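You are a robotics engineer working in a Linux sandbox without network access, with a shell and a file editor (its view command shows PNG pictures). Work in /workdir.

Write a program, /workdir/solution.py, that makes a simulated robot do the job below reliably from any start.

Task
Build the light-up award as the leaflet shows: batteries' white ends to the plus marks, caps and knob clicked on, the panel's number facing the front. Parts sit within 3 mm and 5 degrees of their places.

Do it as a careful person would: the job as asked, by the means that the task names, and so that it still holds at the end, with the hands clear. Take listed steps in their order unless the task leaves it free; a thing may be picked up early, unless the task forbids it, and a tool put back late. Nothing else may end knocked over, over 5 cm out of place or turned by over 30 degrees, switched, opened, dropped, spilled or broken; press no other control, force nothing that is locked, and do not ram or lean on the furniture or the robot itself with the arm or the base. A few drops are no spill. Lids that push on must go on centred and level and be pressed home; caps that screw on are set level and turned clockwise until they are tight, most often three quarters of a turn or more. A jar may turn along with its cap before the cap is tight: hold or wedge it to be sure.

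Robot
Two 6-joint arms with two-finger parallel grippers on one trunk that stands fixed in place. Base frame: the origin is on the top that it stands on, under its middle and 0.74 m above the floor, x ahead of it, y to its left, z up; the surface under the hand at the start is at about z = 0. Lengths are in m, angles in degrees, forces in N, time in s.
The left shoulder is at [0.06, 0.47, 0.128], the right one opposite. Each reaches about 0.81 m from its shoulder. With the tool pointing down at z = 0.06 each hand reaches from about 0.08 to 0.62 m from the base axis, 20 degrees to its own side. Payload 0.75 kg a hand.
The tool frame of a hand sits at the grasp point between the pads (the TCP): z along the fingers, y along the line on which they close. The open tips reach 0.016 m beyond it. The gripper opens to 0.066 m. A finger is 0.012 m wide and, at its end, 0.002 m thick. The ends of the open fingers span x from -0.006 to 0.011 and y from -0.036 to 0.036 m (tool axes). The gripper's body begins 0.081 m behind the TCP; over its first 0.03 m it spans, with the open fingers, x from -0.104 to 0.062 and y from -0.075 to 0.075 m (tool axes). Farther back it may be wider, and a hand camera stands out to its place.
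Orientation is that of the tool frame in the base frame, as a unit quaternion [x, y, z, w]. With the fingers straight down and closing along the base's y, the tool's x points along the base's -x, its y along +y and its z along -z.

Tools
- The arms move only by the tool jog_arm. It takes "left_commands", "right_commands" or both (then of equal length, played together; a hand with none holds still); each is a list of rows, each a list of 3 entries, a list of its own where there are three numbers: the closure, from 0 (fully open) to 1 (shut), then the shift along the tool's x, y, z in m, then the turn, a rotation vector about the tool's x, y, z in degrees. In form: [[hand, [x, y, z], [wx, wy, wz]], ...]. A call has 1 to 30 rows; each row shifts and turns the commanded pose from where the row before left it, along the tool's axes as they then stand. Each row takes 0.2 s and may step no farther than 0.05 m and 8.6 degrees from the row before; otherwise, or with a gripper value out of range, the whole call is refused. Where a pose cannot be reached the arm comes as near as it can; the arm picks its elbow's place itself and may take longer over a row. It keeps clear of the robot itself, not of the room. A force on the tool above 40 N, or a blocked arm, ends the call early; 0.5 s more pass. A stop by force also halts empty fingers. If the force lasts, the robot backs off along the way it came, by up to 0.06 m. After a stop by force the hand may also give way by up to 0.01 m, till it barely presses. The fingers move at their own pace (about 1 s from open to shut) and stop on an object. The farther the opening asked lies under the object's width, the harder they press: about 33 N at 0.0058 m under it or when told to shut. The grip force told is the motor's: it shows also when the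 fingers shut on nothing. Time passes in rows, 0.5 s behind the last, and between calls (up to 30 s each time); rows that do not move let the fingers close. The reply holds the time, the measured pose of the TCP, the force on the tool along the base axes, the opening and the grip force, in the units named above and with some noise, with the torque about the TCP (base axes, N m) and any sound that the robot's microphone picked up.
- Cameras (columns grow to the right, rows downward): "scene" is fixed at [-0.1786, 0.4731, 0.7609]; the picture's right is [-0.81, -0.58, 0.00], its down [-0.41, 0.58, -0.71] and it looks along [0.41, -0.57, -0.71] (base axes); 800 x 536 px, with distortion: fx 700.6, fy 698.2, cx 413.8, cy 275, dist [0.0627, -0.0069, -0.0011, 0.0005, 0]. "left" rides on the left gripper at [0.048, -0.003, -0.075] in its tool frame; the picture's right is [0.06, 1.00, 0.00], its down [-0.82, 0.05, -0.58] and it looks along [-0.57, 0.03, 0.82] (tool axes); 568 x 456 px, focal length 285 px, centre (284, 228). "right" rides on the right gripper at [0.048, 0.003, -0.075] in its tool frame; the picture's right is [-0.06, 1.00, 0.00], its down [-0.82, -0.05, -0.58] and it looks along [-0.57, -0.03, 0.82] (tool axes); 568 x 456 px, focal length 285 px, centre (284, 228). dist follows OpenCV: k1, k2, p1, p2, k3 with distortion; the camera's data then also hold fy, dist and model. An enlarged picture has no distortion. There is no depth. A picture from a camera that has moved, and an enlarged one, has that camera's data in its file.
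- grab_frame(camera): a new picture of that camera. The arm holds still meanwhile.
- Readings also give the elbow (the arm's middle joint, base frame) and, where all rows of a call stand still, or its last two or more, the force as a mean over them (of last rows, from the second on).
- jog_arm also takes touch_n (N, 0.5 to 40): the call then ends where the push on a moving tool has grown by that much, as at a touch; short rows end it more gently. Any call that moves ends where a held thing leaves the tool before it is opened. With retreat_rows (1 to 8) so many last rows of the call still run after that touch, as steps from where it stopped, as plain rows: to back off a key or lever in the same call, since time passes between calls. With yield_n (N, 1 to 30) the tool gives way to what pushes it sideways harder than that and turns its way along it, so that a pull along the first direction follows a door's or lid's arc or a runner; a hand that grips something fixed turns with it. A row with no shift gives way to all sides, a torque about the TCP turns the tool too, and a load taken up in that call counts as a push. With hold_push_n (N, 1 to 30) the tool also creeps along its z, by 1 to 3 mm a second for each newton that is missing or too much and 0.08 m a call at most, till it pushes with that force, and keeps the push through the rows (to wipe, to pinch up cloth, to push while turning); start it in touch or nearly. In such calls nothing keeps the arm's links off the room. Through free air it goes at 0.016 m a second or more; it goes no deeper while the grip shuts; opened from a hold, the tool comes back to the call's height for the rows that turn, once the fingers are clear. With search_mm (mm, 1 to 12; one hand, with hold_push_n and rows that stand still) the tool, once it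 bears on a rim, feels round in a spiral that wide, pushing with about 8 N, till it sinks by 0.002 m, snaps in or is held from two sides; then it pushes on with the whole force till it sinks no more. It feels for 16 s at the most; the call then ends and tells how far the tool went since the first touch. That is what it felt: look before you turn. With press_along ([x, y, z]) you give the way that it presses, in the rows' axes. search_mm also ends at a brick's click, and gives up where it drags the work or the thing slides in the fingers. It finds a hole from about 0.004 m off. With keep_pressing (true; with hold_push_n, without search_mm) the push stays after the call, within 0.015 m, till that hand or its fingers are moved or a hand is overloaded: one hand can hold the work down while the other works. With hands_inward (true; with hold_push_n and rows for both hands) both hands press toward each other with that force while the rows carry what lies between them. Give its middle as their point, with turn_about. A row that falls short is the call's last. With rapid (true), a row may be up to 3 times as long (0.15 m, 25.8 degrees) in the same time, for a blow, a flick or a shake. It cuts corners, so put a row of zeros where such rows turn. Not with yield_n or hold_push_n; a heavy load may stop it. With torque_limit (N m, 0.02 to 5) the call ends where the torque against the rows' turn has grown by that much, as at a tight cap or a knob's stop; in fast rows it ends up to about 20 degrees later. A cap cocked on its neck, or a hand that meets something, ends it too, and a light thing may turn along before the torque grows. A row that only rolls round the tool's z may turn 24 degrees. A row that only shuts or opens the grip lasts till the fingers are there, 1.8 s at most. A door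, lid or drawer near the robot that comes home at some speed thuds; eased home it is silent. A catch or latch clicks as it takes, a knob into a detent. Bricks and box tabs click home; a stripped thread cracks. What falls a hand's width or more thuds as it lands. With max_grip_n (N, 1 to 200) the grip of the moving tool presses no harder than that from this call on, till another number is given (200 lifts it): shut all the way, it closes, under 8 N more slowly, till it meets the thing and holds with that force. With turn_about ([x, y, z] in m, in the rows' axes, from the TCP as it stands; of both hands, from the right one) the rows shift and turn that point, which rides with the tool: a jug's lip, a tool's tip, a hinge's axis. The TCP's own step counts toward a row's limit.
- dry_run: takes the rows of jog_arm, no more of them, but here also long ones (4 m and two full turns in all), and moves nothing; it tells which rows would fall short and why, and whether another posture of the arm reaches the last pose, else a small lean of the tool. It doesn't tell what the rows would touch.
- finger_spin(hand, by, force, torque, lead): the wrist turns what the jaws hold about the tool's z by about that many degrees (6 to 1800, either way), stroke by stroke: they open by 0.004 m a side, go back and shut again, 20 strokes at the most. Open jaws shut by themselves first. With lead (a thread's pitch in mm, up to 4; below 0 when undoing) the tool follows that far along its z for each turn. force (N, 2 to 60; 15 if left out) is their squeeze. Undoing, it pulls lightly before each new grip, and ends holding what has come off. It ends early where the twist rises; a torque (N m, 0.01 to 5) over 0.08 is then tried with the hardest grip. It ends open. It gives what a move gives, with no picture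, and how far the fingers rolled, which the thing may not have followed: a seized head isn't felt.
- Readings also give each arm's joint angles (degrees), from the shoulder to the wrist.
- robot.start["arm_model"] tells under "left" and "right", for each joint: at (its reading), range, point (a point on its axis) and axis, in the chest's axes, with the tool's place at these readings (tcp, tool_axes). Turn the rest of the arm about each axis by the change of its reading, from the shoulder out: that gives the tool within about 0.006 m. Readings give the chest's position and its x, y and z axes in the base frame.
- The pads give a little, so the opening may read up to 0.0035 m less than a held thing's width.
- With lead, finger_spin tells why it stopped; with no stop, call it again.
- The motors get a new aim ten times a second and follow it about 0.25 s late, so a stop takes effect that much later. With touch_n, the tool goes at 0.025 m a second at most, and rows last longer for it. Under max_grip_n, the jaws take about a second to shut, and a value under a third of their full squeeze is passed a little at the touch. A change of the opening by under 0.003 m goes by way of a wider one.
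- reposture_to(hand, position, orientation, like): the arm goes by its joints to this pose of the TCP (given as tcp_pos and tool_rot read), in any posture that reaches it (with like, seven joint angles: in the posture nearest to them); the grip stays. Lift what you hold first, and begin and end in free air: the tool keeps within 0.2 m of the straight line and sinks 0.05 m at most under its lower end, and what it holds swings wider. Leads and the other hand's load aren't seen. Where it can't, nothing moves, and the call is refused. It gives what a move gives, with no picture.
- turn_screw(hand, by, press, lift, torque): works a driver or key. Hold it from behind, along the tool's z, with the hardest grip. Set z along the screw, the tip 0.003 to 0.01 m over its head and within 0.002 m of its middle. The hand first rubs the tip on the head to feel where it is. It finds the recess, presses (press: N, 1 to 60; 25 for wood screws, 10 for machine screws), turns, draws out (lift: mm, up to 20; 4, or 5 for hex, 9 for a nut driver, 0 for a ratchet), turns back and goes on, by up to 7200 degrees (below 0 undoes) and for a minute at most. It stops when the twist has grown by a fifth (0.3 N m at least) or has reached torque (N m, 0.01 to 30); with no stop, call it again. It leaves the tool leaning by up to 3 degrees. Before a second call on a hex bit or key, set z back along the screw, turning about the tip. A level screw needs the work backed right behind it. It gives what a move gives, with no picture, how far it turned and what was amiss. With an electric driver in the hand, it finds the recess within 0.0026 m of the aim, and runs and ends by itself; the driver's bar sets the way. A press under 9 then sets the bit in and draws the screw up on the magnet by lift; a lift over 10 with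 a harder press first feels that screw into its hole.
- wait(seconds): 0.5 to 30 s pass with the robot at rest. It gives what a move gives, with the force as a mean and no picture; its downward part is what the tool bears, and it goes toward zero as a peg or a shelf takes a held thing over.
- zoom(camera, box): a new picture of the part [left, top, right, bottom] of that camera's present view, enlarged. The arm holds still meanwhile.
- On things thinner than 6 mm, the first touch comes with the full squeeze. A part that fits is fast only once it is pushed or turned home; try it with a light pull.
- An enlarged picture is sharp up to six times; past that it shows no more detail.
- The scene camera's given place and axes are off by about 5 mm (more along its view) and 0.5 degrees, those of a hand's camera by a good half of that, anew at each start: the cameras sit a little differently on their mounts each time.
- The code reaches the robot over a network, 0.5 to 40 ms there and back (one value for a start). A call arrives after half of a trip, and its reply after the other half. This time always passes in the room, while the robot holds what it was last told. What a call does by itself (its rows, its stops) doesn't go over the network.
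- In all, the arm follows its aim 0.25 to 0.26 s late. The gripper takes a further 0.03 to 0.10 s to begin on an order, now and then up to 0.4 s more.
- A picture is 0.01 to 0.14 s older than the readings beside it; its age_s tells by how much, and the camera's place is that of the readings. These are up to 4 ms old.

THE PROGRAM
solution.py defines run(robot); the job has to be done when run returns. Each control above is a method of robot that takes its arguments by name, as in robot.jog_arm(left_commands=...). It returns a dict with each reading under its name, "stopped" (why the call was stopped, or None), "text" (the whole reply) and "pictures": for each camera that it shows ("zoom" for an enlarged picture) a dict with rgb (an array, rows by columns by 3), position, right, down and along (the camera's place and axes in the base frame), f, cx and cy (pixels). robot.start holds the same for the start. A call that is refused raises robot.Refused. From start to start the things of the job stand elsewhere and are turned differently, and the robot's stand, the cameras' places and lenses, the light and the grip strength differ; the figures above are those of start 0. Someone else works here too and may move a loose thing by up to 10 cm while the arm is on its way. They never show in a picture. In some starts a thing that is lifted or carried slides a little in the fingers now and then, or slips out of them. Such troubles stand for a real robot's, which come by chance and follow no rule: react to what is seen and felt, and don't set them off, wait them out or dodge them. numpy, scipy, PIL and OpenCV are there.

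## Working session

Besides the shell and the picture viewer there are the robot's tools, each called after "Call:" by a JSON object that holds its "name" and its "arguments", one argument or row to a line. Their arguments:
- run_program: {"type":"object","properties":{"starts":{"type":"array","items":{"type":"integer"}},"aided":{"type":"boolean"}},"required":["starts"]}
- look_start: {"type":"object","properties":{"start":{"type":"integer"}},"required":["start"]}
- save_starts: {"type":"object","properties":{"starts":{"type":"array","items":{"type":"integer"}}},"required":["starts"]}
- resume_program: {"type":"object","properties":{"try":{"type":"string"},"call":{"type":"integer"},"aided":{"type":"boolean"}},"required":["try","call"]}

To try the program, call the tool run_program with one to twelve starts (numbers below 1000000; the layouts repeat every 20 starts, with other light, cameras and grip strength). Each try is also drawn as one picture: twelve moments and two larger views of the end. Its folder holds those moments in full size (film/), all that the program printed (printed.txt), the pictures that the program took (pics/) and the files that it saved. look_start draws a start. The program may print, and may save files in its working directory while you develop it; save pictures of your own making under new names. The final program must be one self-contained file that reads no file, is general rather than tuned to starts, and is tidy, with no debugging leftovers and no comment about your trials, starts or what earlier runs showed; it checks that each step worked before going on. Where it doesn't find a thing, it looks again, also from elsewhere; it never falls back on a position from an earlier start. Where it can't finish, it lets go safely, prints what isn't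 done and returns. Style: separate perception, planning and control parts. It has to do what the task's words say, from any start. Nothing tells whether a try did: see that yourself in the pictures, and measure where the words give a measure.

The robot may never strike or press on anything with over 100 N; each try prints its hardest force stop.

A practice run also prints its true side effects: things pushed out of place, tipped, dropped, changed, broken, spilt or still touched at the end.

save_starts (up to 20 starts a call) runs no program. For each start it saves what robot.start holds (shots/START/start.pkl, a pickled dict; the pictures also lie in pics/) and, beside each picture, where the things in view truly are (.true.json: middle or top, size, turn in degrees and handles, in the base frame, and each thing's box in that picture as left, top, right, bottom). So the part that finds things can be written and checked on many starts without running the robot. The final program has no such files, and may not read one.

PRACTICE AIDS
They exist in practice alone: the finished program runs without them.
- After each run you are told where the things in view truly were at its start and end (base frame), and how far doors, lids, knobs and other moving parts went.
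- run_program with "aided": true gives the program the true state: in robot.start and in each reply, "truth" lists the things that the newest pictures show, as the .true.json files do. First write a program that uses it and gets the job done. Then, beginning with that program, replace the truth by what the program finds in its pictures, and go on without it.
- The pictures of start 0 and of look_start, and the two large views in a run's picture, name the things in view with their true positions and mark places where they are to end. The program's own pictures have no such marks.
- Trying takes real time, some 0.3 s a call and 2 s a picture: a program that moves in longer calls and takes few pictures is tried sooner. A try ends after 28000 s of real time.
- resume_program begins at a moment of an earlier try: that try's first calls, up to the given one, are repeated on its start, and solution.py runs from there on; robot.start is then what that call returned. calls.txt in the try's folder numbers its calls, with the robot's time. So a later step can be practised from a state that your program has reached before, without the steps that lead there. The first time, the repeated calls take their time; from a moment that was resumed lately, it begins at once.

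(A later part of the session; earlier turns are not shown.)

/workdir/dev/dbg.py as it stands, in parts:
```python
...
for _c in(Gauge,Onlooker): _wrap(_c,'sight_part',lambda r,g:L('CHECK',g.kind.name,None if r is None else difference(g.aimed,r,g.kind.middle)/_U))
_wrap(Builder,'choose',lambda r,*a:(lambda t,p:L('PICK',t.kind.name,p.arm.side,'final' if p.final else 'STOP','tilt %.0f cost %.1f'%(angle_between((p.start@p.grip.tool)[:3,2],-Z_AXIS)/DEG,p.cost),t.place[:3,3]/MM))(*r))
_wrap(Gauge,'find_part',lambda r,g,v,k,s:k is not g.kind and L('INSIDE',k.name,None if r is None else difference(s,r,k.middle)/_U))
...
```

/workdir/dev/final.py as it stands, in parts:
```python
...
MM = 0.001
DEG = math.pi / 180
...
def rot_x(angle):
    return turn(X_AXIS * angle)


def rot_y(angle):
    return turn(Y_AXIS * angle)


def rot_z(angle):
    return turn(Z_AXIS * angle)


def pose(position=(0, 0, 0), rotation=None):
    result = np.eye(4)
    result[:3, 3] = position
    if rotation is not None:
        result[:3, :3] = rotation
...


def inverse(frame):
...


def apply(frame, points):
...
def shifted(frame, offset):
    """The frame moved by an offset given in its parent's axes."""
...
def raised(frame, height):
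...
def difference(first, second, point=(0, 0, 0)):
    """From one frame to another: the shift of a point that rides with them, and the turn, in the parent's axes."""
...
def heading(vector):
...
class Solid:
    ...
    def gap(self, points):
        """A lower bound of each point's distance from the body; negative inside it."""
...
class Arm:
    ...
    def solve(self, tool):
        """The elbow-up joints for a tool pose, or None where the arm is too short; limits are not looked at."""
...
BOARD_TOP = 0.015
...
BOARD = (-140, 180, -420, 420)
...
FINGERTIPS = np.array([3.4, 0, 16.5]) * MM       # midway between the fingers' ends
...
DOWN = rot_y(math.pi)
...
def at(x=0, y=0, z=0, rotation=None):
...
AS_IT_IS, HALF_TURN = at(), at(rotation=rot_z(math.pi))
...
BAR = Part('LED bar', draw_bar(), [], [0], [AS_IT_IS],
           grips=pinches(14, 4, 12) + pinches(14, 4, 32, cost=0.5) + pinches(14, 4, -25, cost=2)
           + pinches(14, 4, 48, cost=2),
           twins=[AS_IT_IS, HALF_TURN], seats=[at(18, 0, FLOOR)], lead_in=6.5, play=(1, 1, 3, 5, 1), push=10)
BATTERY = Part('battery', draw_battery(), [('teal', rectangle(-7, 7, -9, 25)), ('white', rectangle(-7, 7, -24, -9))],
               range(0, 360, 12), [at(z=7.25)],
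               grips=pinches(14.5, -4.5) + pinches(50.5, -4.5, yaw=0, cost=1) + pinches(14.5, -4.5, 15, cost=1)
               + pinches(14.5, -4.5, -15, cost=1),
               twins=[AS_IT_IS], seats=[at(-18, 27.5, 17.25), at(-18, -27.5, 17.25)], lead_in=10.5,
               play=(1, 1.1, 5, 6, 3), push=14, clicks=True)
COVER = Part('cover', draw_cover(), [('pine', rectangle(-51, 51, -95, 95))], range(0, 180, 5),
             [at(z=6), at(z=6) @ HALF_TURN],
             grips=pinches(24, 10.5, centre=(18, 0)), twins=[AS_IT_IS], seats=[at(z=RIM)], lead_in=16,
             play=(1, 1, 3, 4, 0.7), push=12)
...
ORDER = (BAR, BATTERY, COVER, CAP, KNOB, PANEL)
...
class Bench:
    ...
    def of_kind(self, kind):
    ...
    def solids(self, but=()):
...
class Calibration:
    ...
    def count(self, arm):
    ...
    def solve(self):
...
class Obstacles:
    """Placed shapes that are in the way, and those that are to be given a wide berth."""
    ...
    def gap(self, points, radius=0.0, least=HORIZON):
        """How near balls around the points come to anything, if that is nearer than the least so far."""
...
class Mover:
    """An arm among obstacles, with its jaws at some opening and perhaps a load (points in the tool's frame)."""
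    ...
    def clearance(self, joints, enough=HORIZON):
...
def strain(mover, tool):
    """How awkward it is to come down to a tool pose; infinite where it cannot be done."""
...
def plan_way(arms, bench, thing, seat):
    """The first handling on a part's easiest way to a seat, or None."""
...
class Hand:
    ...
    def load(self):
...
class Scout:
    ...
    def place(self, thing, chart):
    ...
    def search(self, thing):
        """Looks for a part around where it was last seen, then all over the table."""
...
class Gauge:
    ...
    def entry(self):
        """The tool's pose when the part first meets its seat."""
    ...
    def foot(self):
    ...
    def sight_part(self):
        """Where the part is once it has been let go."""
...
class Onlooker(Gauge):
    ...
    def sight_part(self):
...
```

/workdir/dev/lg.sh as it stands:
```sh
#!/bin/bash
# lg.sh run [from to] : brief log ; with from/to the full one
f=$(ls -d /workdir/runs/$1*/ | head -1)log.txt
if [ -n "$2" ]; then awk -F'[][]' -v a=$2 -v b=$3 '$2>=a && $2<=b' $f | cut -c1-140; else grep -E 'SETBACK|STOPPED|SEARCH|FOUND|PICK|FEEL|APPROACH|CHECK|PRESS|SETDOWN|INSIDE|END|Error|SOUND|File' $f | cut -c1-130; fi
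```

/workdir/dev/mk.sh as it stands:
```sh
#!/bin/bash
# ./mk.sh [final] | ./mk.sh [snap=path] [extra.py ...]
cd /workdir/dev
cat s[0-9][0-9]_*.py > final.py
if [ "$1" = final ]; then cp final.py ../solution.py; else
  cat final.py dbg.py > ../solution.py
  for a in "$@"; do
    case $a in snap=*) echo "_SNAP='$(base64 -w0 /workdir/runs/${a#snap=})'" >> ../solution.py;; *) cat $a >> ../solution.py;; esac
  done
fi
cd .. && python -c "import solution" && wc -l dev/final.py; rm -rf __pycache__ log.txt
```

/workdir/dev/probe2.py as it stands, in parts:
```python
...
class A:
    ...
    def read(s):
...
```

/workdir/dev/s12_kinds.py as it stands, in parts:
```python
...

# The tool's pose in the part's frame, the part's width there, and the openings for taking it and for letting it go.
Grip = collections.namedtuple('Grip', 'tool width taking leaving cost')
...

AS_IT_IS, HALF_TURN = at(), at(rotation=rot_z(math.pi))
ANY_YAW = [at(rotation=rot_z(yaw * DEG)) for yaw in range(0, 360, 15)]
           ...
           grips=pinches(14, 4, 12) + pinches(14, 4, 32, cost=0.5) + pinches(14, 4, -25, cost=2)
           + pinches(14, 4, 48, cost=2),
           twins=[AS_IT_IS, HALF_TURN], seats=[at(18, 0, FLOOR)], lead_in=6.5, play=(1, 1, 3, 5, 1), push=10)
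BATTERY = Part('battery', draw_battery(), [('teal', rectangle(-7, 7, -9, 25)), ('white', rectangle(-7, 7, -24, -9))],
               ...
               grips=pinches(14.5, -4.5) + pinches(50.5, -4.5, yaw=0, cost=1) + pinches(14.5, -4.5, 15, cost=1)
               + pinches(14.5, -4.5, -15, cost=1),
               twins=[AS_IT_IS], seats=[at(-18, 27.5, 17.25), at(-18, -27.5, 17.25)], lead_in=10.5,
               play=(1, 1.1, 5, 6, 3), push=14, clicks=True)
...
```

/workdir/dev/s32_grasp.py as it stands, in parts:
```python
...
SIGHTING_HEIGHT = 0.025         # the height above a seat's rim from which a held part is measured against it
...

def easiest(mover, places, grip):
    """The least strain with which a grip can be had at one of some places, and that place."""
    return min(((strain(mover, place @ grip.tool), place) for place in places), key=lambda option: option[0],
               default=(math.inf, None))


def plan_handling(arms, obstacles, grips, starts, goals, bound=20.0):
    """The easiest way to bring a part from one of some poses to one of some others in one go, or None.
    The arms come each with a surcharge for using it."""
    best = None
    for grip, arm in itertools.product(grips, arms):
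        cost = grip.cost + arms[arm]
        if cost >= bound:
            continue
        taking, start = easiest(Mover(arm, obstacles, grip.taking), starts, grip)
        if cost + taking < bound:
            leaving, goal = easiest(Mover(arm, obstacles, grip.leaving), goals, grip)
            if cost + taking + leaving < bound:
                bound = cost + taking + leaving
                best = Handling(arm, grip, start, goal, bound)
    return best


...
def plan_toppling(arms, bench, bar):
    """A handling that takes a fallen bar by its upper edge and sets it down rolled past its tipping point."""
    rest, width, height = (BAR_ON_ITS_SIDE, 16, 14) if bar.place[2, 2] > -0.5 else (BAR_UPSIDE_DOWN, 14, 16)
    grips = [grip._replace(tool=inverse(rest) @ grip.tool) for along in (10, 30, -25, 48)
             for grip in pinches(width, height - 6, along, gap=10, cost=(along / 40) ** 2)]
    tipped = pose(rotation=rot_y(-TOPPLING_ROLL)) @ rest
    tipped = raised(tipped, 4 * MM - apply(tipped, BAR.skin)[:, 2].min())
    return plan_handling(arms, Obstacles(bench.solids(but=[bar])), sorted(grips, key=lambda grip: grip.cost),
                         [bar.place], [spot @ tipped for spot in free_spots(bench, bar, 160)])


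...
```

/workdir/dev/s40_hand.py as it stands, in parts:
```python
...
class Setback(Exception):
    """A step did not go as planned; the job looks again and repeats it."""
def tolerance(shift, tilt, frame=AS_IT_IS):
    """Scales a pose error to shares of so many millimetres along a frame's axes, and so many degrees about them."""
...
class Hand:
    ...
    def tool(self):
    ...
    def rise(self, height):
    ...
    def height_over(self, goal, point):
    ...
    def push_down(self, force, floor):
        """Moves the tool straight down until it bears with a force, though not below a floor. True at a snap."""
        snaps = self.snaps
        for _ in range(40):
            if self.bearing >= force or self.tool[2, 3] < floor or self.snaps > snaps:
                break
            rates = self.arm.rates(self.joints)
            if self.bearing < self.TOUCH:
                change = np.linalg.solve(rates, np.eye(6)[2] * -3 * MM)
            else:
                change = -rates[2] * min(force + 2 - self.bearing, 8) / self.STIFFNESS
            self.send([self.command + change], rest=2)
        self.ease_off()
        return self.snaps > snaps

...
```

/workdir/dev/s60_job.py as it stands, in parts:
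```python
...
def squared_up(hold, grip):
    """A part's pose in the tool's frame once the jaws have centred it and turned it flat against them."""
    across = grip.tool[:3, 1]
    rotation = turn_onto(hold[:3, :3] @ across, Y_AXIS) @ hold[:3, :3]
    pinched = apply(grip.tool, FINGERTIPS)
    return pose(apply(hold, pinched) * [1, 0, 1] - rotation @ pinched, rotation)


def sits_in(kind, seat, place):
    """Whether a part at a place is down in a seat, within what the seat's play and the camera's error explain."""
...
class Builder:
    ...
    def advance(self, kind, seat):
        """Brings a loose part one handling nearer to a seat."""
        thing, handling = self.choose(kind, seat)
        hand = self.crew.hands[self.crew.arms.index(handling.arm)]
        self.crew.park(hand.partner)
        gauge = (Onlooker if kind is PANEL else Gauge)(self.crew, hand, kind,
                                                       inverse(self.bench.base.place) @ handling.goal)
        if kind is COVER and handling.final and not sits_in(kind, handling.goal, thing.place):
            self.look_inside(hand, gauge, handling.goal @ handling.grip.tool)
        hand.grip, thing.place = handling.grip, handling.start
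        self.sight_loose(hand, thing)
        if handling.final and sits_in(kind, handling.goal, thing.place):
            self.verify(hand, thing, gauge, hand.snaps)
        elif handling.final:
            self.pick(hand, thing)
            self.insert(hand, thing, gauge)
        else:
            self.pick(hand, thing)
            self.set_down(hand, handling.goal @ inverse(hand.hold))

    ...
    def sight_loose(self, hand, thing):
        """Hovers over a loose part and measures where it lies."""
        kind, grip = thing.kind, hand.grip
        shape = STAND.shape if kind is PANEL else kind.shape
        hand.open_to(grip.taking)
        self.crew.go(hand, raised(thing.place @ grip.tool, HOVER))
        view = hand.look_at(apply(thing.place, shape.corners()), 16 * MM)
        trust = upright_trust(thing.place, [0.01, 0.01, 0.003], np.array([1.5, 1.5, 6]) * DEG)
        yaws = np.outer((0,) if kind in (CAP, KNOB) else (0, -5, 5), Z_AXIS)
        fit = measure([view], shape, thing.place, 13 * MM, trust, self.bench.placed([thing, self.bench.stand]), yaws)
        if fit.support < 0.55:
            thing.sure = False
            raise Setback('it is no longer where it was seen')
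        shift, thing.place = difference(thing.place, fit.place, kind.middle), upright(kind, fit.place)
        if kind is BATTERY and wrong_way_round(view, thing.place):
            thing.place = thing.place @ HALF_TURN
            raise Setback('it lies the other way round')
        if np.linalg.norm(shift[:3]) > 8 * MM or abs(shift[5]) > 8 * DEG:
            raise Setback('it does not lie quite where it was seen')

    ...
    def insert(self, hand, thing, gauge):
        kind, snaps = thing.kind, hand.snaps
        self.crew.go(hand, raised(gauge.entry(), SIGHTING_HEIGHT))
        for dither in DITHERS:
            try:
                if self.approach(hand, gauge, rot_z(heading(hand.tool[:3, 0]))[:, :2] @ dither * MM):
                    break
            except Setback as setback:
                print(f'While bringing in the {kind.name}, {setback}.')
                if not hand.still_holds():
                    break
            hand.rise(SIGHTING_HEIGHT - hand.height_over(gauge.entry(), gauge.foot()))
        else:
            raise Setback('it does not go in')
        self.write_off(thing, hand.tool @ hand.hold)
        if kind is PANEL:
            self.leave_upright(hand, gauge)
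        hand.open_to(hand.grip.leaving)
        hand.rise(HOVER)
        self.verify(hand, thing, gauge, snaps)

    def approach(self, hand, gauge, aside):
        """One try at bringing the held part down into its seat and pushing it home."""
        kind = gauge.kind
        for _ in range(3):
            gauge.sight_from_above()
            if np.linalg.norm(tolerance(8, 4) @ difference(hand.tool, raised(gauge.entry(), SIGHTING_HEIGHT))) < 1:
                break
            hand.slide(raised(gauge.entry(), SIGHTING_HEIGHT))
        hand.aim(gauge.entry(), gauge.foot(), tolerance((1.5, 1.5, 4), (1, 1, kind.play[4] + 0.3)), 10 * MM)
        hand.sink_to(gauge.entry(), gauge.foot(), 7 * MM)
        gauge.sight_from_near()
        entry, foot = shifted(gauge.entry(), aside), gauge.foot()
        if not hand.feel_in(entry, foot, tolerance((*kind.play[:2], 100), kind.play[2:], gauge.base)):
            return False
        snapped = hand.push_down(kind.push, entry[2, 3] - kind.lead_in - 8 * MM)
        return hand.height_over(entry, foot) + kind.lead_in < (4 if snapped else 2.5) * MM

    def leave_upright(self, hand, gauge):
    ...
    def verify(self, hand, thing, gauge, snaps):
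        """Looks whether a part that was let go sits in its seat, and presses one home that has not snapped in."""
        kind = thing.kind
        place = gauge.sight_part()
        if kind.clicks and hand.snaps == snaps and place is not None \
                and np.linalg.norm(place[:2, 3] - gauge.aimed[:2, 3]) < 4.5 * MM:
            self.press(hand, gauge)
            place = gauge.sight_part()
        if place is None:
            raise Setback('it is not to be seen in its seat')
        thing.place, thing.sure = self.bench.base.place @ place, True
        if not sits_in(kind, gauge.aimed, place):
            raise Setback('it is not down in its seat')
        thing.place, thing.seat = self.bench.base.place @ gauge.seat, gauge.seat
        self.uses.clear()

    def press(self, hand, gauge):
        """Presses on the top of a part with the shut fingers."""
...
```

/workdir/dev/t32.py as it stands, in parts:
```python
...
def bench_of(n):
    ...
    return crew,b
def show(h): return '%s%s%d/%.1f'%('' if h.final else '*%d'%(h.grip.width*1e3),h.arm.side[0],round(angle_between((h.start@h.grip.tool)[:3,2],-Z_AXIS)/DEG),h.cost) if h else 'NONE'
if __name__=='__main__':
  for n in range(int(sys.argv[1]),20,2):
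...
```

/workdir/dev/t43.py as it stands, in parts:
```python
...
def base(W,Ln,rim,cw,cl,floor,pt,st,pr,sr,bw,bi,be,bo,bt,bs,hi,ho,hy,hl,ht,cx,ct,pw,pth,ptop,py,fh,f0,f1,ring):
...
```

```bash
cd /workdir/dev && ./lg.sh 032_start169 80 140 | cut -c1-120
```

```text
[80] cal 20 rms 1.33 [357.03 104.71  15.  ]
[80]   fit#1 rod sup 0.78 n 187 d [ 0.4 -0.3 -3.8  0.5  0.6  0. ] sd [0.57 0.69 1.81]
[80]   glow 0.051
[80] at leaflet [560. 100.   0.]
[80] at LED bar [425. 418.  15.]
[80] at battery [153. 281.   7.]
[80] at battery [221. 252.  22.]
[80] at cover [ 452. -113.   24.]
[80] at cap [286. -30.  15.]
[80] at cap [304. -82.  15.]
[80] at knob [ 305. -215.   15.]
[80] at panel [491. 357.  15.]
[80] INSTALL LED bar [18.  0.  6.] cpu 25
[80] PICK LED bar left final tilt 10 cost 1.1 [425.04 417.56  15.  ]
[81]     l open_to [319.3 101.  216.2] b -5.0 w 28.0
[83]     l follow [404.5 393.7  77.4] b -1.3 w 28.0
[84]   fit#2 bar sup 0.94 n 260 d [ 3.3 -2.7 -3.1 -0.5  1.  -0.2] sd [0.21 0.27 0.32]
[85]     l follow [408.5 391.7  52.3] b -1.8 w 28.0
[86]     l follow [408.8 390.3  38. ] b -1.2 w 28.0
[86]   aimed [ 0.13  0.93 -0.9   0.32 -0.73  0.08]
[87]     l sink [408.6 390.5  35.8] b -2.4 w 28.0
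[88]     l sink [408.1 390.7  34.8] b -1.5 w 28.0
[89]     l shut [407.9 390.7  34.3] b -0.7 w 12.9
[90]     l follow [406.6 388.3  54.8] b -10.0 w 12.9 part [ 70.6 307.   16.9]
[91]   fit#3 bar sup 0.89 n 244 d [ 0.4 -0.6 -0.2  0.  -0.   0.4] sd [0.13 0.21 0.18]
[91]   hold [-27.84  -0.72  26.97] up [-9.26  0.02]
[93]     l follow [375.8 136.7  73.4] b -1.0 w 12.9 part [17.8  0.2 36.2]
[94]   fit#4 bar sup 0.58 n 241 d [-0.8  3.2 -2.5  4.4  0.8 -1. ] sd [0.18 0.39 0.29]
[95]   fit#5 bar sup 0.82 n 238 d [ 0.3 12.6 -8.5  9.1  0.   0.1] sd [0.2  0.39 0.29]
[95]   hold [-14.03  -0.59  33.35] up [-18.11   0.13]
[96]   fit#6 base sup 0.86 n 398 d [-0.4 -0.5 -1.2 -0.2  0.4 -0.2] sd [0.07 0.07 0.08]
[96]   REL [18.18 11.7  28.82] [ 9.5 -0.6  0.3]
[97]     l follow [375.2 127.2  75.2] b -4.3 w 12.9 part [17.3 -0.7 34.1]
[98]   fit#7 bar sup 0.81 n 242 d [ 0.   4.2  2.4  2.9 -0.7 -0.3] sd [0.19 0.42 0.28]
[98]   hold [-10.78  -0.63  29.81] up [-20.83  -0.51]
[99]   fit#8 base sup 0.86 n 438 d [ 0.2 -0.3  0.5 -0.1  0.1 -0.1] sd [0.06 0.07 0.08]
[99]   REL [16.82  2.23 36.36] [ 3.6 -0.7 -0.2]
[100]     l follow [375.9 123.5  64.8] b 0.7 w 12.9 part [17.8 -1.4 27. ]
[101]     l correct [377.4 123.8  60.9] b 1.4 w 12.9 part [19.6 -1.6 23.5]
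[101]   aimed [-0.1   0.19 -0.97  0.21 -0.1  -0.18]
[102]     l sink [377.  125.2  56.4] b -1.8 w 12.9 part [19.1  0.1 18.7]
[103]   fit#9 bar sup 0.71 n 241 d [-0.1 -0.5  3.1 -0.9  0.3  0.4] sd [0.19 0.37 0.27]
[104]   fit#10 bar sup 0.82 n 243 d [ 0.1  0.3  2.6 -4.5 -0.4 -0.1] sd [0.18 0.35 0.26]
[104]   hold [-11.47  -0.6   27.33] up [-16.59  -0.94]
[105]   fit#11 base sup 0.86 n 378 d [-0.2 -0.3 -0.2 -0.  -0.  -0. ] sd [0.06 0.06 0.07]
[105]   REL [19.33 -0.83 22.4 ] [-4.9 -1.1  0.1]
[106]     l sink [377.1 125.5  53.8] b -0.0 w 12.9 part [19.3  1.1 18.8]
[107]     l correct [377.5 123.6  50.3] b 0.9 w 12.9 part [21.2  0.3 14.3]
[108]     l correct [374.3 123.2  49.4] b -0.9 w 12.9 part [17.7 -0.  13.2]
[109]     l correct [373.6 122.7  49.1] b -0.2 w 12.9 part [16.9 -0.6 13. ]
[110]     l correct [374.1 123.5  48.6] b -0.9 w 12.9 part [17.3  0.4 12.4]
[111]     l correct [374.3 123.3  47.8] b -2.2 w 12.9 part [17.6  0.2 11.6]
[112]     l correct [374.4 123.2  47.7] b -0.6 w 12.9 part [17.7  0.  11.5]
[113]     l correct [374.4 123.   47.5] b 3.3 w 12.9 part [17.9 -0.1 11.3]
[114]     l correct [374.4 122.9  47.5] b 1.7 w 12.9 part [17.7 -0.2 11.3]
[115]     l correct [374.5 123.1  47.5] b -1.3 w 12.9 part [17.9 -0.  11.3]
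[116]     l correct [374.4 123.2  47.6] b -2.8 w 12.9 part [17.9  0.1 11.3]
[117]     l correct [374.8 122.9  47.6] b 0.5 w 12.9 part [18.3 -0.2 11.4]
[118]     l correct [374.3 123.2  47.6] b -0.5 w 12.9 part [17.6  0.2 11.3]
[119]     l correct [374.5 123.1  47.5] b 0.8 w 12.9 part [17.8  0.1 11.2]
[120]     l correct [374.7 122.5  47.6] b 2.0 w 12.9 part [18.1 -0.7 11.4]
[121]     l correct [374.9 122.9  47.5] b 1.9 w 12.9 part [18.5 -0.2 11.3]
[122]     l correct [374.3 123.7  47.4] b 1.0 w 12.9 part [17.6  0.6 11.2]
[123]     l correct [374.3 123.7  47.5] b 1.4 w 12.9 part [17.5  0.6 11.3]
[124]     l correct [374.5 123.5  47.5] b 3.0 w 12.9 part [17.8  0.3 11.3]
[125]     l correct [374.8 123.1  47.4] b 4.1 w 12.9 part [18.1 -0.1 11.3]
[126]     l ease_off [375.1 123.4  47.5] b 0.3 w 12.9 part [18.5  0.2 11.4]
[127]     l correct [375.  123.4  47.5] b 1.8 w 12.9 part [18.4  0.2 11.3]
[128]     l correct [375.  123.3  47.5] b 1.9 w 12.9 part [18.5  0.3 11.2]
[129]     l correct [374.3 123.3  47.5] b -1.3 w 12.9 part [17.7  0.3 11.1]
[130]     l correct [374.2 123.3  47.4] b -1.5 w 12.9 part [17.6  0.3 11.1]
[131]     l correct [374.2 123.2  47.4] b -1.3 w 12.9 part [17.6  0.2 11.1]
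[132]     l sink [374.2 123.   47.4] b 1.2 w 12.9 part [17.7  0.  11.1]
[133]     l correct [374.3 123.   47.4] b 1.3 w 12.9 part [17.7  0.  11. ]
[134]     l sink [374.3 122.9  47.4] b -0.0 w 12.9 part [17.8 -0.1 11. ]
[135]     l sink [374.3 122.9  47.3] b 4.0 w 12.9 part [17.7 -0.  10.9]
[136]     l sink [374.3 122.7  47.2] b 5.0 w 12.9 part [17.8 -0.3 10.8]
[137]     l sink [374.7 122.1  47.3] b 6.4 w 12.9 part [18.3 -0.9 11. ]
[137] FEEL False 32 [-0.46  1.08  1.51  1.24  3.89 -0.17]
[137] APPROACH False left 5.0
[138]     l follow [375.  124.8  68.7] b -8.5 w 12.9 part [18.4  2.  32.2]
[139]   fit#12 bar sup 0.64 n 244 d [-0.   0.4  1.5 -0.6  0.3  0.4] sd [0.21 0.33 0.27]
[140]   fit#13 bar sup 0.84 n 245 d [  0.1  -2.    3.6 -10.4  -0.7  -0.4] sd [0.18 0.27 0.27]
[140]   hold [-14.49  -0.34  24.53] up [-6.4  -1.67]
```

```bash
cd /workdir/dev && ./lg.sh 032_start160 160 177 | cut -c1-120;  ./lg.sh 032_start167 194 205 | cut -c1-120; ./lg.sh 032_start160 222 232 | cut -c1-120
```

```text
[160]   fit#19 base sup 0.88 n 394 d [ 0.1  0.1  0.  -0.   0.1  0. ] sd [0.06 0.06 0.07]
[160]   REL [-17.93  26.99  31.82] [-0.7  0.3 -0.1]
[161]     l sink [230.7  28.1  55.4] b -3.6 w 13.0 part [-19.2  27.8  28.4]
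[162]     l correct [231.6  26.8  55. ] b -2.9 w 13.0 part [-18.2  26.5  28. ]
[163]     l correct [231.8  29.   54.9] b -4.3 w 13.0 part [-18.1  28.8  27.9]
[164]     l correct [232.5  27.6  54.8] b -3.8 w 13.0 part [-17.3  27.3  27.8]
[165]     l correct [232.5  27.5  54.8] b -4.4 w 13.0 part [-17.3  27.3  27.8]
[166]     l correct [232.4  27.5  54.7] b -1.8 w 13.0 part [-17.4  27.3  27.7]
[167]     l sink [232.2  27.3  54. ] b -0.7 w 13.0 part [-17.6  27.   27.1]
[168]     l correct [231.7  28.9  53.1] b -4.1 w 13.0 part [-18.2  28.8  26.2]
[169]     l sink [231.7  28.9  53. ] b -3.5 w 13.0 part [-18.2  28.8  26. ]
[170]     l sink [231.6  28.9  52.7] b -2.0 w 13.0 part [-18.3  28.8  25.8]
[171]     l sink [231.5  28.4  51.4] b -0.3 w 13.0 part [-18.4  28.2  24.4]
[171] FEEL True 11 [ 0.22 -0.08  3.31  0.24 -0.38  0.07]
[172]     l push_down [231.6  28.5  50.3] b 1.7 w 13.0 part [-18.3  28.3  23.3]
[173]     l push_down [231.6  28.4  48.8] b 2.7 w 13.0 part [-18.3  28.2  21.9]
[174] NEWKEY heard snap
[174] SOUND snap
[174]     l push_down [231.4  28.2  46.2] b 2.7 w 13.0 part [-18.5  28.1  19.3]
[174] APPROACH True left 2.0
[175]     l open_to [231.2  28.   42.9] b -0.1 w 23.0
[176]     l follow [230.7  28.8  78.4] b -7.8 w 23.0
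[177]   fit#20 base sup 0.81 n 668 d [-0.1  0.4  0.3  0.1  0.1 -0.1] sd [0.05 0.06 0.08]
[177]   fit#21 battery sup 0.94 n 137 d [ 0.5  0.2  1.9  1.5 -0.3  0. ] sd [0.05 0.21 0.5 ]
[177]   fit#22 battery sup 0.85 n 134 d [ 0.4  2.2 -5.8 -0.7 -1.3 -0.1] sd [0.05 0.25 0.66]
[177] CHECK battery [0.48 0.22 1.89 1.55 0.   0.01]
[177] INSTALL battery [-18.   -27.5   17.25] cpu 32
[177] PICK battery left STOP tilt 20 cost 4.6 [344.55 220.34  22.25]
[194]     l correct [240.6 -35.1  52.5] b -2.4 w 12.9 part [-17.8 -28.7  26.9]
[195]     l correct [239.9 -33.3  52.2] b -6.7 w 12.9 part [-18.6 -26.8  26.6]
[196]     l correct [240.  -33.4  51.7] b -6.3 w 12.9 part [-18.5 -26.9  26.1]
[197]     l sink [240.1 -33.7  51.6] b -2.2 w 12.9 part [-18.3 -27.3  26. ]
[198]     l sink [240.2 -34.3  50.1] b 0.9 w 12.9 part [-18.2 -27.8  24.5]
[198] FEEL True 12 [ 0.03  0.78  3.24 -0.26  0.08  0.11]
[199]     l push_down [239.  -34.4  46.1] b 5.0 w 12.9 part [-19.4 -27.9  20.5]
[200]     l push_down [239.  -34.5  46.1] b -1.0 w 12.9 part [-19.4 -28.   20.5]
[201] SOUND snap
[201]     l push_down [239.  -34.1  44.3] b 5.3 w 12.9 part [-19.5 -27.7  18.7]
[202]     l ease_off [239.  -34.2  44.1] b -3.1 w 12.9 part [-19.5 -27.7  18.5]
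[202] APPROACH True left 1.3
[203]     l open_to [239.1 -34.1  44. ] b -1.9 w 23.1
[204]     l follow [239.1 -32.1  75.2] b -8.3 w 23.1
[205]   fit#26 base sup 0.85 n 446 d [ 0.   0.2 -0.2  0.   0.1  0.1] sd [0.05 0.07 0.12]
[205]   fit#27 battery sup 0.89 n 145 d [ 0.3  0.1  1.2  0.9 -0.5 -0.2] sd [0.06 0.17 0.52]
[205]   fit#28 battery sup 0.81 n 135 d [ 0.   3.4 -2.8 -1.7 -1.2  0.4] sd [0.08 0.13 0.56]
[205] CHECK battery [ 0.3   0.08  1.22  0.88 -0.   -0.2 ]
[205] INSTALL cover [ 0.  0. 28.] cpu 30
[205] PICK cover right final tilt 0 cost 0.1 [ 310.34 -227.76   22.88]
[222]     r sink [232.1 -22.3  51.8] b -3.8 w 13.0 part [-17.5 -27.4  26.4]
[223]     r sink [232.  -22.3  51.6] b -2.8 w 13.0 part [-17.6 -27.4  26.2]
[224]     r sink [232.  -22.7  50.1] b -2.2 w 13.0 part [-17.6 -27.9  24.8]
[224] FEEL True 4 [-0.55 -0.15  2.99 -0.06 -0.04 -0.04]
[225]     r push_down [232.  -22.4  49.2] b 0.6 w 13.0 part [-17.6 -27.6  23.9]
[226]     r push_down [232.1 -22.4  48. ] b 2.9 w 13.0 part [-17.5 -27.6  22.6]
[227]     r push_down [231.9 -22.2  45.9] b 4.3 w 13.0 part [-17.7 -27.4  20.5]
[228] SOUND snap
[228]     r push_down [231.9 -22.3  42.7] b 4.2 w 13.0 part [-17.8 -27.5  17.3]
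[229]     r ease_off [231.9 -22.3  42.7] b 3.2 w 13.0 part [-17.8 -27.5  17.3]
[229] APPROACH True left 0.1
[230]     r open_to [231.6 -22.9  38.6] b -1.8 w 23.0
[231]     r follow [231.5 -23.8  75.6] b -7.8 w 23.0
[232]   fit#31 base sup 0.87 n 587 d [ 0.2 -0.2  0.  -0.1  0.1 -0.1] sd [0.05 0.05 0.08]
[232]   fit#32 battery sup 0.94 n 149 d [ 0.5 -0.1 -0.4 -0.5  0.7 -0. ] sd [0.05 0.14 0.4 ]
[232]   fit#33 battery sup 0.68 n 151 d [ 0.7 -2.2  2.5 -0.4 -0.  -0.1] sd [0.05 0.16 0.46]
[232] CHECK battery [ 0.45 -0.1  -0.36 -0.51  0.   -0.03]
[232] INSTALL cover [ 0.  0. 28.] cpu 38
[232] PICK cover right final tilt 4 cost 0.1 [ 302.9  -311.15   21.16]
```

```bash
cd /workdir/dev && for f in ../runs/0[2-3]*/log.txt; do grep -E 'PICK|no longer|FOUND' $f | grep -B1 -A1 'no longer' | grep -vE 'no longer|^--' | sed 's/tilt.*cost [0-9.]*//' | tr '\n' ' ' | sed "s|^|$(dirname $f | xargs basename) |;s/$/\n/"; done | cut -c1-200
cat > t83.py <<'EOF'
exec(open('t32.py').read().split("if __name__")[0])
rng=np.random.default_rng(int(sys.argv[1]));out=[]
for n in range(int(sys.argv[1]),20,2):
    try: crew,b=bench_of(n)
    except IndexError: continue
    for k in ORDER[:-1]:
        for t,seat in zip(b.of_kind(k),k.seats):
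            goal=b.base.place@seat
            if t.place is None: continue
            p0=t.place;ob=Obstacles(b.solids(but=[t]),above=BOARD_TOP+1*MM);c=0
            for _ in range(200):
                if c>=(8 if k in(BAR,BATTERY,COVER) else 3): break
                a=rng.uniform(0,7);p=shifted(p0,rng.uniform(.04,.1)*np.array([math.cos(a),math.sin(a),0]))
                sk=apply(p,k.skin);x,y=((sk[:,:2]-b.base.place[:2,3])/MM).T
                m=lambda e:(x>BOARD[0]-e)&(x<BOARD[1]+e)&(y>BOARD[2]-e)&(y<BOARD[3]+e)
                if m(0).mean()>.6: g=BOARD_TOP
                elif not m(5).any(): g=0
                else: continue
                p[2,3]+=g-sk[:,2].min()+(.006 if k is COVER else 0)
                if k is BATTERY or k is COVER: p=p@(HALF_TURN if rng.random()<.5 else AS_IT_IS)
                sk=apply(p,k.skin)
                if ob.gap(sk[sk[:,2]>BOARD_TOP+1*MM] if g else sk)<(.002 if k is COVER else .008): continue
                c+=1;t.place=p;t0=time.time();h=plan_way({a:0 for a in crew.arms},b,t,goal)
                out.append((n,b.parts.index(t),k.name,p,h and h.cost,time.time()-t0))
            t.place=goal;t.seat=seat
    pickle.dump(out,open('/tmp/moved%s.pkl'%sys.argv[1],'wb'))
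EOF
time (python t83.py 0 & python t83.py 1; wait)
cat > t84.py <<'EOF'
import pickle,numpy as np
O=pickle.load(open('/tmp/moved0.pkl','rb'))+pickle.load(open('/tmp/moved1.pkl','rb'))
for k in sorted({o[2] for o in O}):
    o=[x for x in O if x[2]==k];print(k,len(o),'none',sum(x[4] is None for x in o),'cost>10',sum(x[4] is not None and x[4]>10 for x in o),'tmax %.1f'%max(x[5] for x in o))
EOF
python t84.py
```

```text
024_start120 [357] PICK knob right final  [ 200.22 -289.62   15.  ] [372] FOUND knob [ 176.54 -361.54   15.  ] 
025_start144 [167] PICK battery left final  [360.87  90.77  22.82] [180] FOUND battery [233.44  29.94  34.25] 
025_start148 [197] PICK battery left final  [231.88 138.06  22.25] [211] FOUND battery [341.05  33.26  34.25] 
025_start150 [81] PICK LED bar left final  [426.3  199.01  15.  ] [94] FOUND LED bar [345.64 257.79  15.  ] 
026_start159 [86] PICK LED bar right final  [362.36 -20.35  15.  ] [103] FOUND LED bar [372.67  40.36  15.  ] 
032_start160 [82] PICK LED bar right final  [341.07 -16.41  15.  ] [98] FOUND LED bar [384.32  69.3   15.  ] 
032_start164 [163] PICK battery left STOP  [472.49 275.88   7.25] [177] FOUND battery [470.84 221.7    7.25] 
032_start166 [258] PICK battery right final  [ 260.1  -100.25   21.79] [275] FOUND battery [295.5  -53.38  22.25] 
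LED bar 160 none 6 cost>10 0 tmax 8.0
battery 320 none 2 cost>10 0 tmax 5.3
cap 120 none 0 cost>10 0 tmax 0.6
cover 55 none 0 cost>10 0 tmax 0.1
knob 60 none 0 cost>10 0 tmax 0.3
real	1m12.419s
user	2m18.521s
sys	0m0.130s
```

```bash
cd /workdir/dev && cat > t85.py <<'EOF'
exec(open('t32.py').read().split("if __name__")[0])
O=pickle.load(open('/tmp/moved0.pkl','rb'))+pickle.load(open('/tmp/moved1.pkl','rb'))
for n,i,name,p,c,_ in O:
    if c is not None: continue
    crew,b=bench_of(n);t=b.parts[i];k=t.kind
    for u in b.parts[:i]:
        u.seat=u.kind.seats[b.of_kind(u.kind).index(u)];u.place=b.base.place@u.seat
    t.place=p;ob=Obstacles(b.solids(but=[t]))
    print(n,name,'rel',((p[:3,3]-b.base.place[:3,3])/MM).round(),'yaw %.0f'%(heading(p[:3,1])/DEG),'abs',p[:2,3])
    res=[]
    for arm in crew.arms:
      for (w,d,yaw,alongs) in (((14,4,90,(12,32,-25,48,-48)),) if k is BAR else ((14.5,-4.5,90,(0,15,-15)),(50.5,-4.5,0,(0,)))):
        m=Mover(arm,ob,(w+14)*MM)
        for along,side,roll,tilt in itertools.product(alongs,(0,180),(0,-12,12,-22,22),(0,-10,10,-20,20,-28,28,-35,35,-42,42,-50,50,-58,58)):
            g=at(0,0,d+5*abs(math.sin(tilt*DEG))+(w/2+9)*abs(math.sin(roll*DEG))*.6,rot_z((yaw+side)*DEG)@DOWN)@at(along,rotation=rot_x(roll*DEG)@rot_y(tilt*DEG))@pose(-FINGERTIPS)
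            s=strain(m,p@g)
            if s<12: res.append((round(s,1),arm.side[0],w,along,side,roll,tilt))
    res.sort();print('  ',len(res),'unrolled',[r for r in res if r[5]==0][:4],'\n   roll12',[r for r in res if abs(r[5])==12][:3],'roll22',[r for r in res if abs(r[5])==22][:2])
EOF
python t85.py
```

```text
4 battery rel [225. 221.  -8.] yaw 110 abs [0.48 0.22]
   13 unrolled [] 
   roll12 [(np.float64(0.2), 'l', 14.5, -15, 0, -12, 0), (np.float64(0.2), 'l', 14.5, -15, 0, -12, 10), (np.float64(0.2), 'l', 14.5, 0, 0, -12, 10)] roll22 []
6 LED bar rel [298. 330.  -8.] yaw -103 abs [0.65 0.23]
   0 unrolled [] 
   roll12 [] roll22 []
6 LED bar rel [270. 298.  -8.] yaw -103 abs [0.63 0.2 ]
   0 unrolled [] 
   roll12 [] roll22 []
6 LED bar rel [311. 332.  -8.] yaw -103 abs [0.67 0.23]
   0 unrolled [] 
   roll12 [] roll22 []
6 LED bar rel [284. 387.  -8.] yaw -103 abs [0.64 0.29]
   0 unrolled [] 
   roll12 [] roll22 []
6 LED bar rel [276. 318.  -8.] yaw -103 abs [0.63 0.22]
   0 unrolled [] 
   roll12 [] roll22 []
6 LED bar rel [264. 339.  -8.] yaw -103 abs [0.62 0.24]
   0 unrolled [] 
   roll12 [] roll22 []
17 battery rel [221. 230.  -8.] yaw -172 abs [0.48 0.23]
   3 unrolled [] 
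   roll12 [(np.float64(0.2), 'l', 14.5, 15, 180, 12, 10), (np.float64(0.4), 'l', 14.5, 0, 180, 12, 0), (np.float64(0.5), 'l', 14.5, -15, 180, 12, -10)] roll22 []
```

```bash
cd /workdir/runs && python - <<'EOF'
import glob,re,numpy as np
for f in sorted(glob.glob('02[4-6]_*/log.txt')+glob.glob('032_*/log.txt')):
    h0=None;rows=[];big=False
    def flush():
        if big: print(f[:12],kind,' '.join(rows))
    for l in open(f):
        if ' PICK ' in l: flush();kind=l.split()[2];h0=None;rows=[];big=False
        m=re.search(r'hold \[(.*?)\] up \[(.*?)\]',l)
        if m:
            h=np.array((m.group(1)+' '+m.group(2)).split(),float)
            if h0 is None: h0=h
            d=h-h0;big|=abs(d[[0,2]]).max()>3.5 or abs(d[3])>5
        if 'APPROACH' in l and h0 is not None: rows.append('(%.0f %.0f %.0f°)%s'%(d[0],d[2],d[3],'T' if 'True' in l else 'F'))
        if 'SETBACK' in l: rows.append('SB')
    flush()
EOF
```

```text
025_start144 battery SB SB SB SB SB SB SB
025_start148 cap (0 0 -0°)F (0 -0 -3°)F (0 -0 -3°)F (1 -1 -6°)F (1 -1 -8°)T
026_start152 battery (0 5 1°)T
026_start159 cover (-0 4 -0°)T
032_start169 LED (16 0 -7°)F (14 -6 8°)F (10 -11 24°)F (11 -20 44°)F (11 -24 53°)F SB SB
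032_start171 battery (-1 -4 6°)T
```

```bash
cd /workdir/dev && python - <<'EOF'
def sub(f,a,b,n=1):
    s=open(f).read();assert s.count(a)==n,(f,a,s.count(a));open(f,'w').write(s.replace(a,b))
s=open('s12_kinds.py').read()
i=s.index("# The tool's pose in the part's frame");j=s.index('AS_IT_IS, HALF_TURN')
s=s[:i]+'''# The tool's pose in the part's frame as the jaws close, and once the part lies flat against them; the part's width
# there; the openings for taking it and for letting it go; and how much the grip is to be avoided.
Grip = collections.namedtuple('Grip', 'closing holding width taking leaving cost')


def pinches(width, depth, along=0, centre=(0, 0), yaw=90, gap=14, cost=0.0, leans=(0,)):
    """Grips from above with the fingertips at a depth and some way toward the camera. They are tilted about the line on
    which the jaws close; leaning them sideways as well makes for a shallower grip."""
    grips = []
    for side, lean, tilt in itertools.product((0, 180), leans, (0, -10, 10, -20, 20, -28, 28, -35, 35, -42, 42)):
        height = depth + 5 * abs(math.sin(tilt * DEG)) + 0.42 * (width + gap) * abs(math.sin(lean * DEG))
        tips = at(*centre, height, rot_z((yaw + side) * DEG) @ DOWN)
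        tools = [tips @ at(along, rotation=rot_x(angle * DEG) @ rot_y(tilt * DEG)) @ pose(-FINGERTIPS)
                 for angle in (lean, 0)]
        grips.append(Grip(*tools, width * MM, (width + gap) * MM, (width + 0.6 * gap) * MM,
                          cost + (tilt / 20) ** 2 + abs(lean) / 2.5))
    return grips


'''+s[j:]
open('s12_kinds.py','w').write(s)
sub('s12_kinds.py','''           + pinches(14, 4, 48, cost=2),
''','''           + pinches(14, 4, 48, cost=2) + pinches(14, 3, 12, leans=(-12, 12, -22, 22)),
''')
sub('s12_kinds.py','''               + pinches(14.5, -4.5, -15, cost=1),
''','''               + pinches(14.5, -4.5, -15, cost=1) + pinches(14.5, -5, leans=(-12, 12))
               + pinches(14.5, -5, 15, cost=1, leans=(-12, 12)) + pinches(14.5, -5, -15, cost=1, leans=(-12, 12)),
''')
sub('s32_grasp.py','''def easiest(mover, places, grip):
    """The least strain with which a grip can be had at one of some places, and that place."""
    return min(((strain(mover, place @ grip.tool), place)''','''def easiest(mover, places, tool):
    """The least strain with which the tool can take a pose on a part at one of some places, and that place."""
    return min(((strain(mover, place @ tool), place)''')
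sub('s32_grasp.py','starts, grip)','starts, grip.closing)')
sub('s32_grasp.py','goals, grip)','goals, grip.holding)')
sub('s32_grasp.py','''    grips = [grip._replace(tool=inverse(rest) @ grip.tool) for along in (10, 30, -25, 48)
             for grip in pinches(width, height - 6, along, gap=10, cost=(along / 40) ** 2)]
''','''    grips = [grip._replace(closing=inverse(rest) @ grip.closing, holding=inverse(rest) @ grip.holding)
             for along in (10, 30, -25, 48)
             for grip in pinches(width, height - 6, along, gap=10, cost=(along / 40) ** 2)]
''')
sub('s60_job.py','across = grip.tool[:3, 1]','across = grip.holding[:3, 1]')
sub('s60_job.py','apply(grip.tool, FINGERTIPS)','apply(grip.holding, FINGERTIPS)')
sub('s60_job.py','handling.goal @ handling.grip.tool','handling.goal @ handling.grip.holding')
sub('s60_job.py','thing.place @ grip.tool','thing.place @ grip.closing',2)
sub('s60_job.py','''            hand.rise(SIGHTING_HEIGHT - hand.height_over(gauge.entry(), gauge.foot()))
''','''            hand.rise(SIGHTING_HEIGHT - hand.height_over(gauge.entry(), gauge.foot()))
            if np.linalg.norm(tolerance(10, 12) @ difference(AS_IT_IS, hand.hold @ hand.grip.holding, FINGERTIPS)) > 1:
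                raise Setback('it has slid too far in the fingers')
''')
sub('s60_job.py','''        return hand.height_over(entry, foot) + kind.lead_in < (4 if snapped else 2.5) * MM
''','''        return snapped or hand.height_over(entry, foot) + kind.lead_in < 2.5 * MM
''')
sub('s60_job.py','''        """Looks whether a part that was let go sits in its seat, and presses one home that has not snapped in."""
        kind = thing.kind
        place = gauge.sight_part()
        if kind.clicks and hand.snaps == snaps and place is not None \\
                and np.linalg.norm(place[:2, 3] - gauge.aimed[:2, 3]) < 4.5 * MM:
            self.press(hand, gauge)
''','''        """Looks whether a part that was let go sits in its seat, and presses one home that has not snapped in."""
        kind = thing.kind
        place = gauge.sight_part()
        over_seat = place is not None and np.linalg.norm(place[:2, 3] - gauge.aimed[:2, 3]) < 4.5 * MM
        if kind.clicks and over_seat and (hand.snaps == snaps or not sits_in(kind, gauge.aimed, place)):
            self.press(hand, gauge)
''')
sub('s40_hand.py','''self.tool[2, 3] < floor or self.snaps > snaps:''','''self.tool[2, 3] < floor:''')
sub('s40_hand.py','''though not below a floor. True at a snap."""''','''but not below a floor; True if it snapped."""''')
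sub('dbg.py','p.grip.tool','p.grip.closing')
s=open('t32.py').read().replace('h.start@h.grip.tool','h.start@h.grip.closing').replace('h.grip.tool','h.grip.holding');open('t32.py','w').write(s)
EOF
grep -n "grip\.tool" s??_*.py; awk 'length>120{print FILENAME": "FNR}' s??_*.py; ./mk.sh; time (python t83.py 0 & python t83.py 1; wait); python t84.py
```

```text
2317 dev/final.py
LED bar 160 none 6 cost>10 0 tmax 8.6
battery 320 none 0 cost>10 0 tmax 4.3
cap 120 none 0 cost>10 0 tmax 0.6
cover 55 none 0 cost>10 0 tmax 0.1
knob 60 none 0 cost>10 0 tmax 0.3
real	1m10.865s
user	2m17.197s
sys	0m0.147s
```

```bash
cd /workdir/dev && cat > t86.py <<'EOF'
exec(open('t32.py').read().split("if __name__")[0])
O=pickle.load(open('/tmp/moved0.pkl','rb'))+pickle.load(open('/tmp/moved1.pkl','rb'))
for n,i,name,p,c,_ in O:
    if c is not None: continue
    crew,b=bench_of(n);t=b.parts[i];k=t.kind;t.place=p;ob=Obstacles(b.solids(but=[t]));arm=crew.arms[0]
    print(p[:3,3],p[:3,2],b.leaflet.place[:3,3])
    m=Mover(arm,ob,.028)
    for g in pinches(14,3,12,leans=(-22,22))[::11]:
        j=arm.solve(raised(p@g.closing,.05));j0=arm.solve(p@g.closing)
        print('  ',None if j is None else (j/DEG).round(),None if j0 is None else m.clearance(j0)/MM)
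EOF
python t86.py | head -20
```

```text
[0.65 0.23 0.01] [-0.97  0.22  0.  ] [ 0.56 -0.08  0.  ]
   [-25.  58.  92. 169.  83. -84.] -80.81005450347986
   [-25.  34.  99. 151.  24. -68.] -31.214646234457547
   [-27.  34.  98. 146.  24. 117.] -31.214646234457504
   [-27.  58.  91. 167.  82.  97.] -80.8100545034798
[0.63 0.2  0.01] [-0.97  0.22  0.  ] [ 0.56 -0.08  0.  ]
   [-31.  57.  95. 164.  85. -82.] -80.81005450347978
   [-31.  33. 102. 142.  27. -62.] -31.214646234457565
   [-33.  33. 101. 137.  27. 122.] -31.21464623445747
   [-33.  58.  93. 162.  84.  99.] -80.81005450347989
[0.67 0.23 0.01] [-0.97  0.22  0.  ] [ 0.56 -0.08  0.  ]
   [-24.  59.  89. 169.  81. -84.] -80.81005450347983
   [-24.  36.  96. 151.  22. -67.] -31.21464623445751
   [-26.  36.  95. 146.  22. 117.] -31.21464623445758
   [-26.  60.  88. 167.  80.  97.] -80.81005450347986
[0.64 0.29 0.01] [-0.97  0.22  0.  ] [ 0.56 -0.08  0.  ]
   [-19.  55. 101. 175.  88. -88.] -80.81005450347975
   [-19.  30. 108. 168.  26. -81.] -31.214646234457643
   [-21.  30. 108. 163.  26. 102.] -31.21464623445768
   [-21.  55. 100. 173.  88.  93.] -80.81005450347986
```

```bash
cd /workdir/dev && python - <<'EOF'
def sub(f,a,b,n=1):
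    s=open(f).read();assert s.count(a)==n,(f,a,s.count(a));open(f,'w').write(s.replace(a,b))
sub('s32_grasp.py','''    grips = [grip._replace(closing=inverse(rest) @ grip.closing, holding=inverse(rest) @ grip.holding)
             for along in (10, 30, -25, 48)
             for grip in pinches(width, height - 6, along, gap=10, cost=(along / 40) ** 2)]
''','''    grips = pinches(width, height - 10, 10, gap=10, leans=(-22, 22))
    for along in (10, 30, -25, 48):
        grips += pinches(width, height - 6, along, gap=10, cost=(along / 40) ** 2)
    grips = [grip._replace(closing=inverse(rest) @ grip.closing, holding=inverse(rest) @ grip.holding)
             for grip in sorted(grips, key=lambda grip: grip.cost)]
''')
sub('s32_grasp.py','''Obstacles(bench.solids(but=[bar])), sorted(grips, key=lambda grip: grip.cost),
                         [bar.place], [spot''','''Obstacles(bench.solids(but=[bar])), grips, [bar.place],
                         [spot''')
EOF
time (python t83.py 0 & python t83.py 1; wait); python t84.py; ./mk.sh snap=032_start164/snap_177.pkl
```

```text
LED bar 160 none 0 cost>10 0 tmax 8.6
battery 320 none 0 cost>10 0 tmax 4.2
cap 120 none 0 cost>10 0 tmax 0.6
cover 55 none 0 cost>10 0 tmax 0.1
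knob 60 none 0 cost>10 0 tmax 0.2
2319 dev/final.py
real	1m9.644s
user	2m14.228s
sys	0m0.107s
```

Call:
{"name": "resume_program", "arguments": {
  "try": "032_start164",
  "call": 177
}}

```text
start 164: the program ran to its end; ended at 900 s after 376 calls; force stops 1, the hardest at 40 N; side effects: none; picture: runs/033_start164/film.png
truly, at the start (base frame, m): led bar middle [0.346, -0.079, 0.023], turned 82.0 degrees; slotted cover middle [0.352, -0.323, 0.033], turned 73.0 degrees; engraved panel middle [0.392, 0.25, 0.082], turned -90.0 degrees; teal battery middle [0.473, 0.279, 0.007], turned -70.0 degrees; teal battery middle [0.365, 0.091, 0.022], turned 161.0 degrees; dome cap middle [0.191, -0.141, 0.022], turned -69.0 degrees; dome cap middle [0.201, -0.228, 0.022], turned 51.0 degrees; dimmer knob middle [0.192, -0.31, 0.023], turned -90.0 degrees; light base middle [0.257, 0.0, 0.038], turned -90.0 degrees; light kit board middle [0.277, 0.0, 0.019], turned -90.0 degrees; light-up award leaflet middle [0.563, -0.048, 0.133], turned -92.0 degrees
truly, at the end (base frame, m): led bar middle [0.276, 0.002, 0.029], turned 90.0 degrees; slotted cover middle [0.257, 0.001, 0.054], turned -91.0 degrees; engraved panel middle [0.276, 0.0, 0.104], turned -91.0 degrees; teal battery middle [0.239, -0.027, 0.032], turned -91.0 degrees; teal battery middle [0.239, 0.028, 0.032], turned -90.0 degrees; dome cap middle [0.276, 0.082, 0.058], turned 123.0 degrees; dome cap middle [0.275, -0.08, 0.058], turned 97.0 degrees; dimmer knob middle [0.229, -0.08, 0.06], turned -84.0 degrees
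While bringing in the cap, the right arm stopped: stopped in row 3 (right hand): the force on the tool passed its limit at 40 N (the readings are from after the stop); the commanded pose is now the measured one.
The award is built.
```

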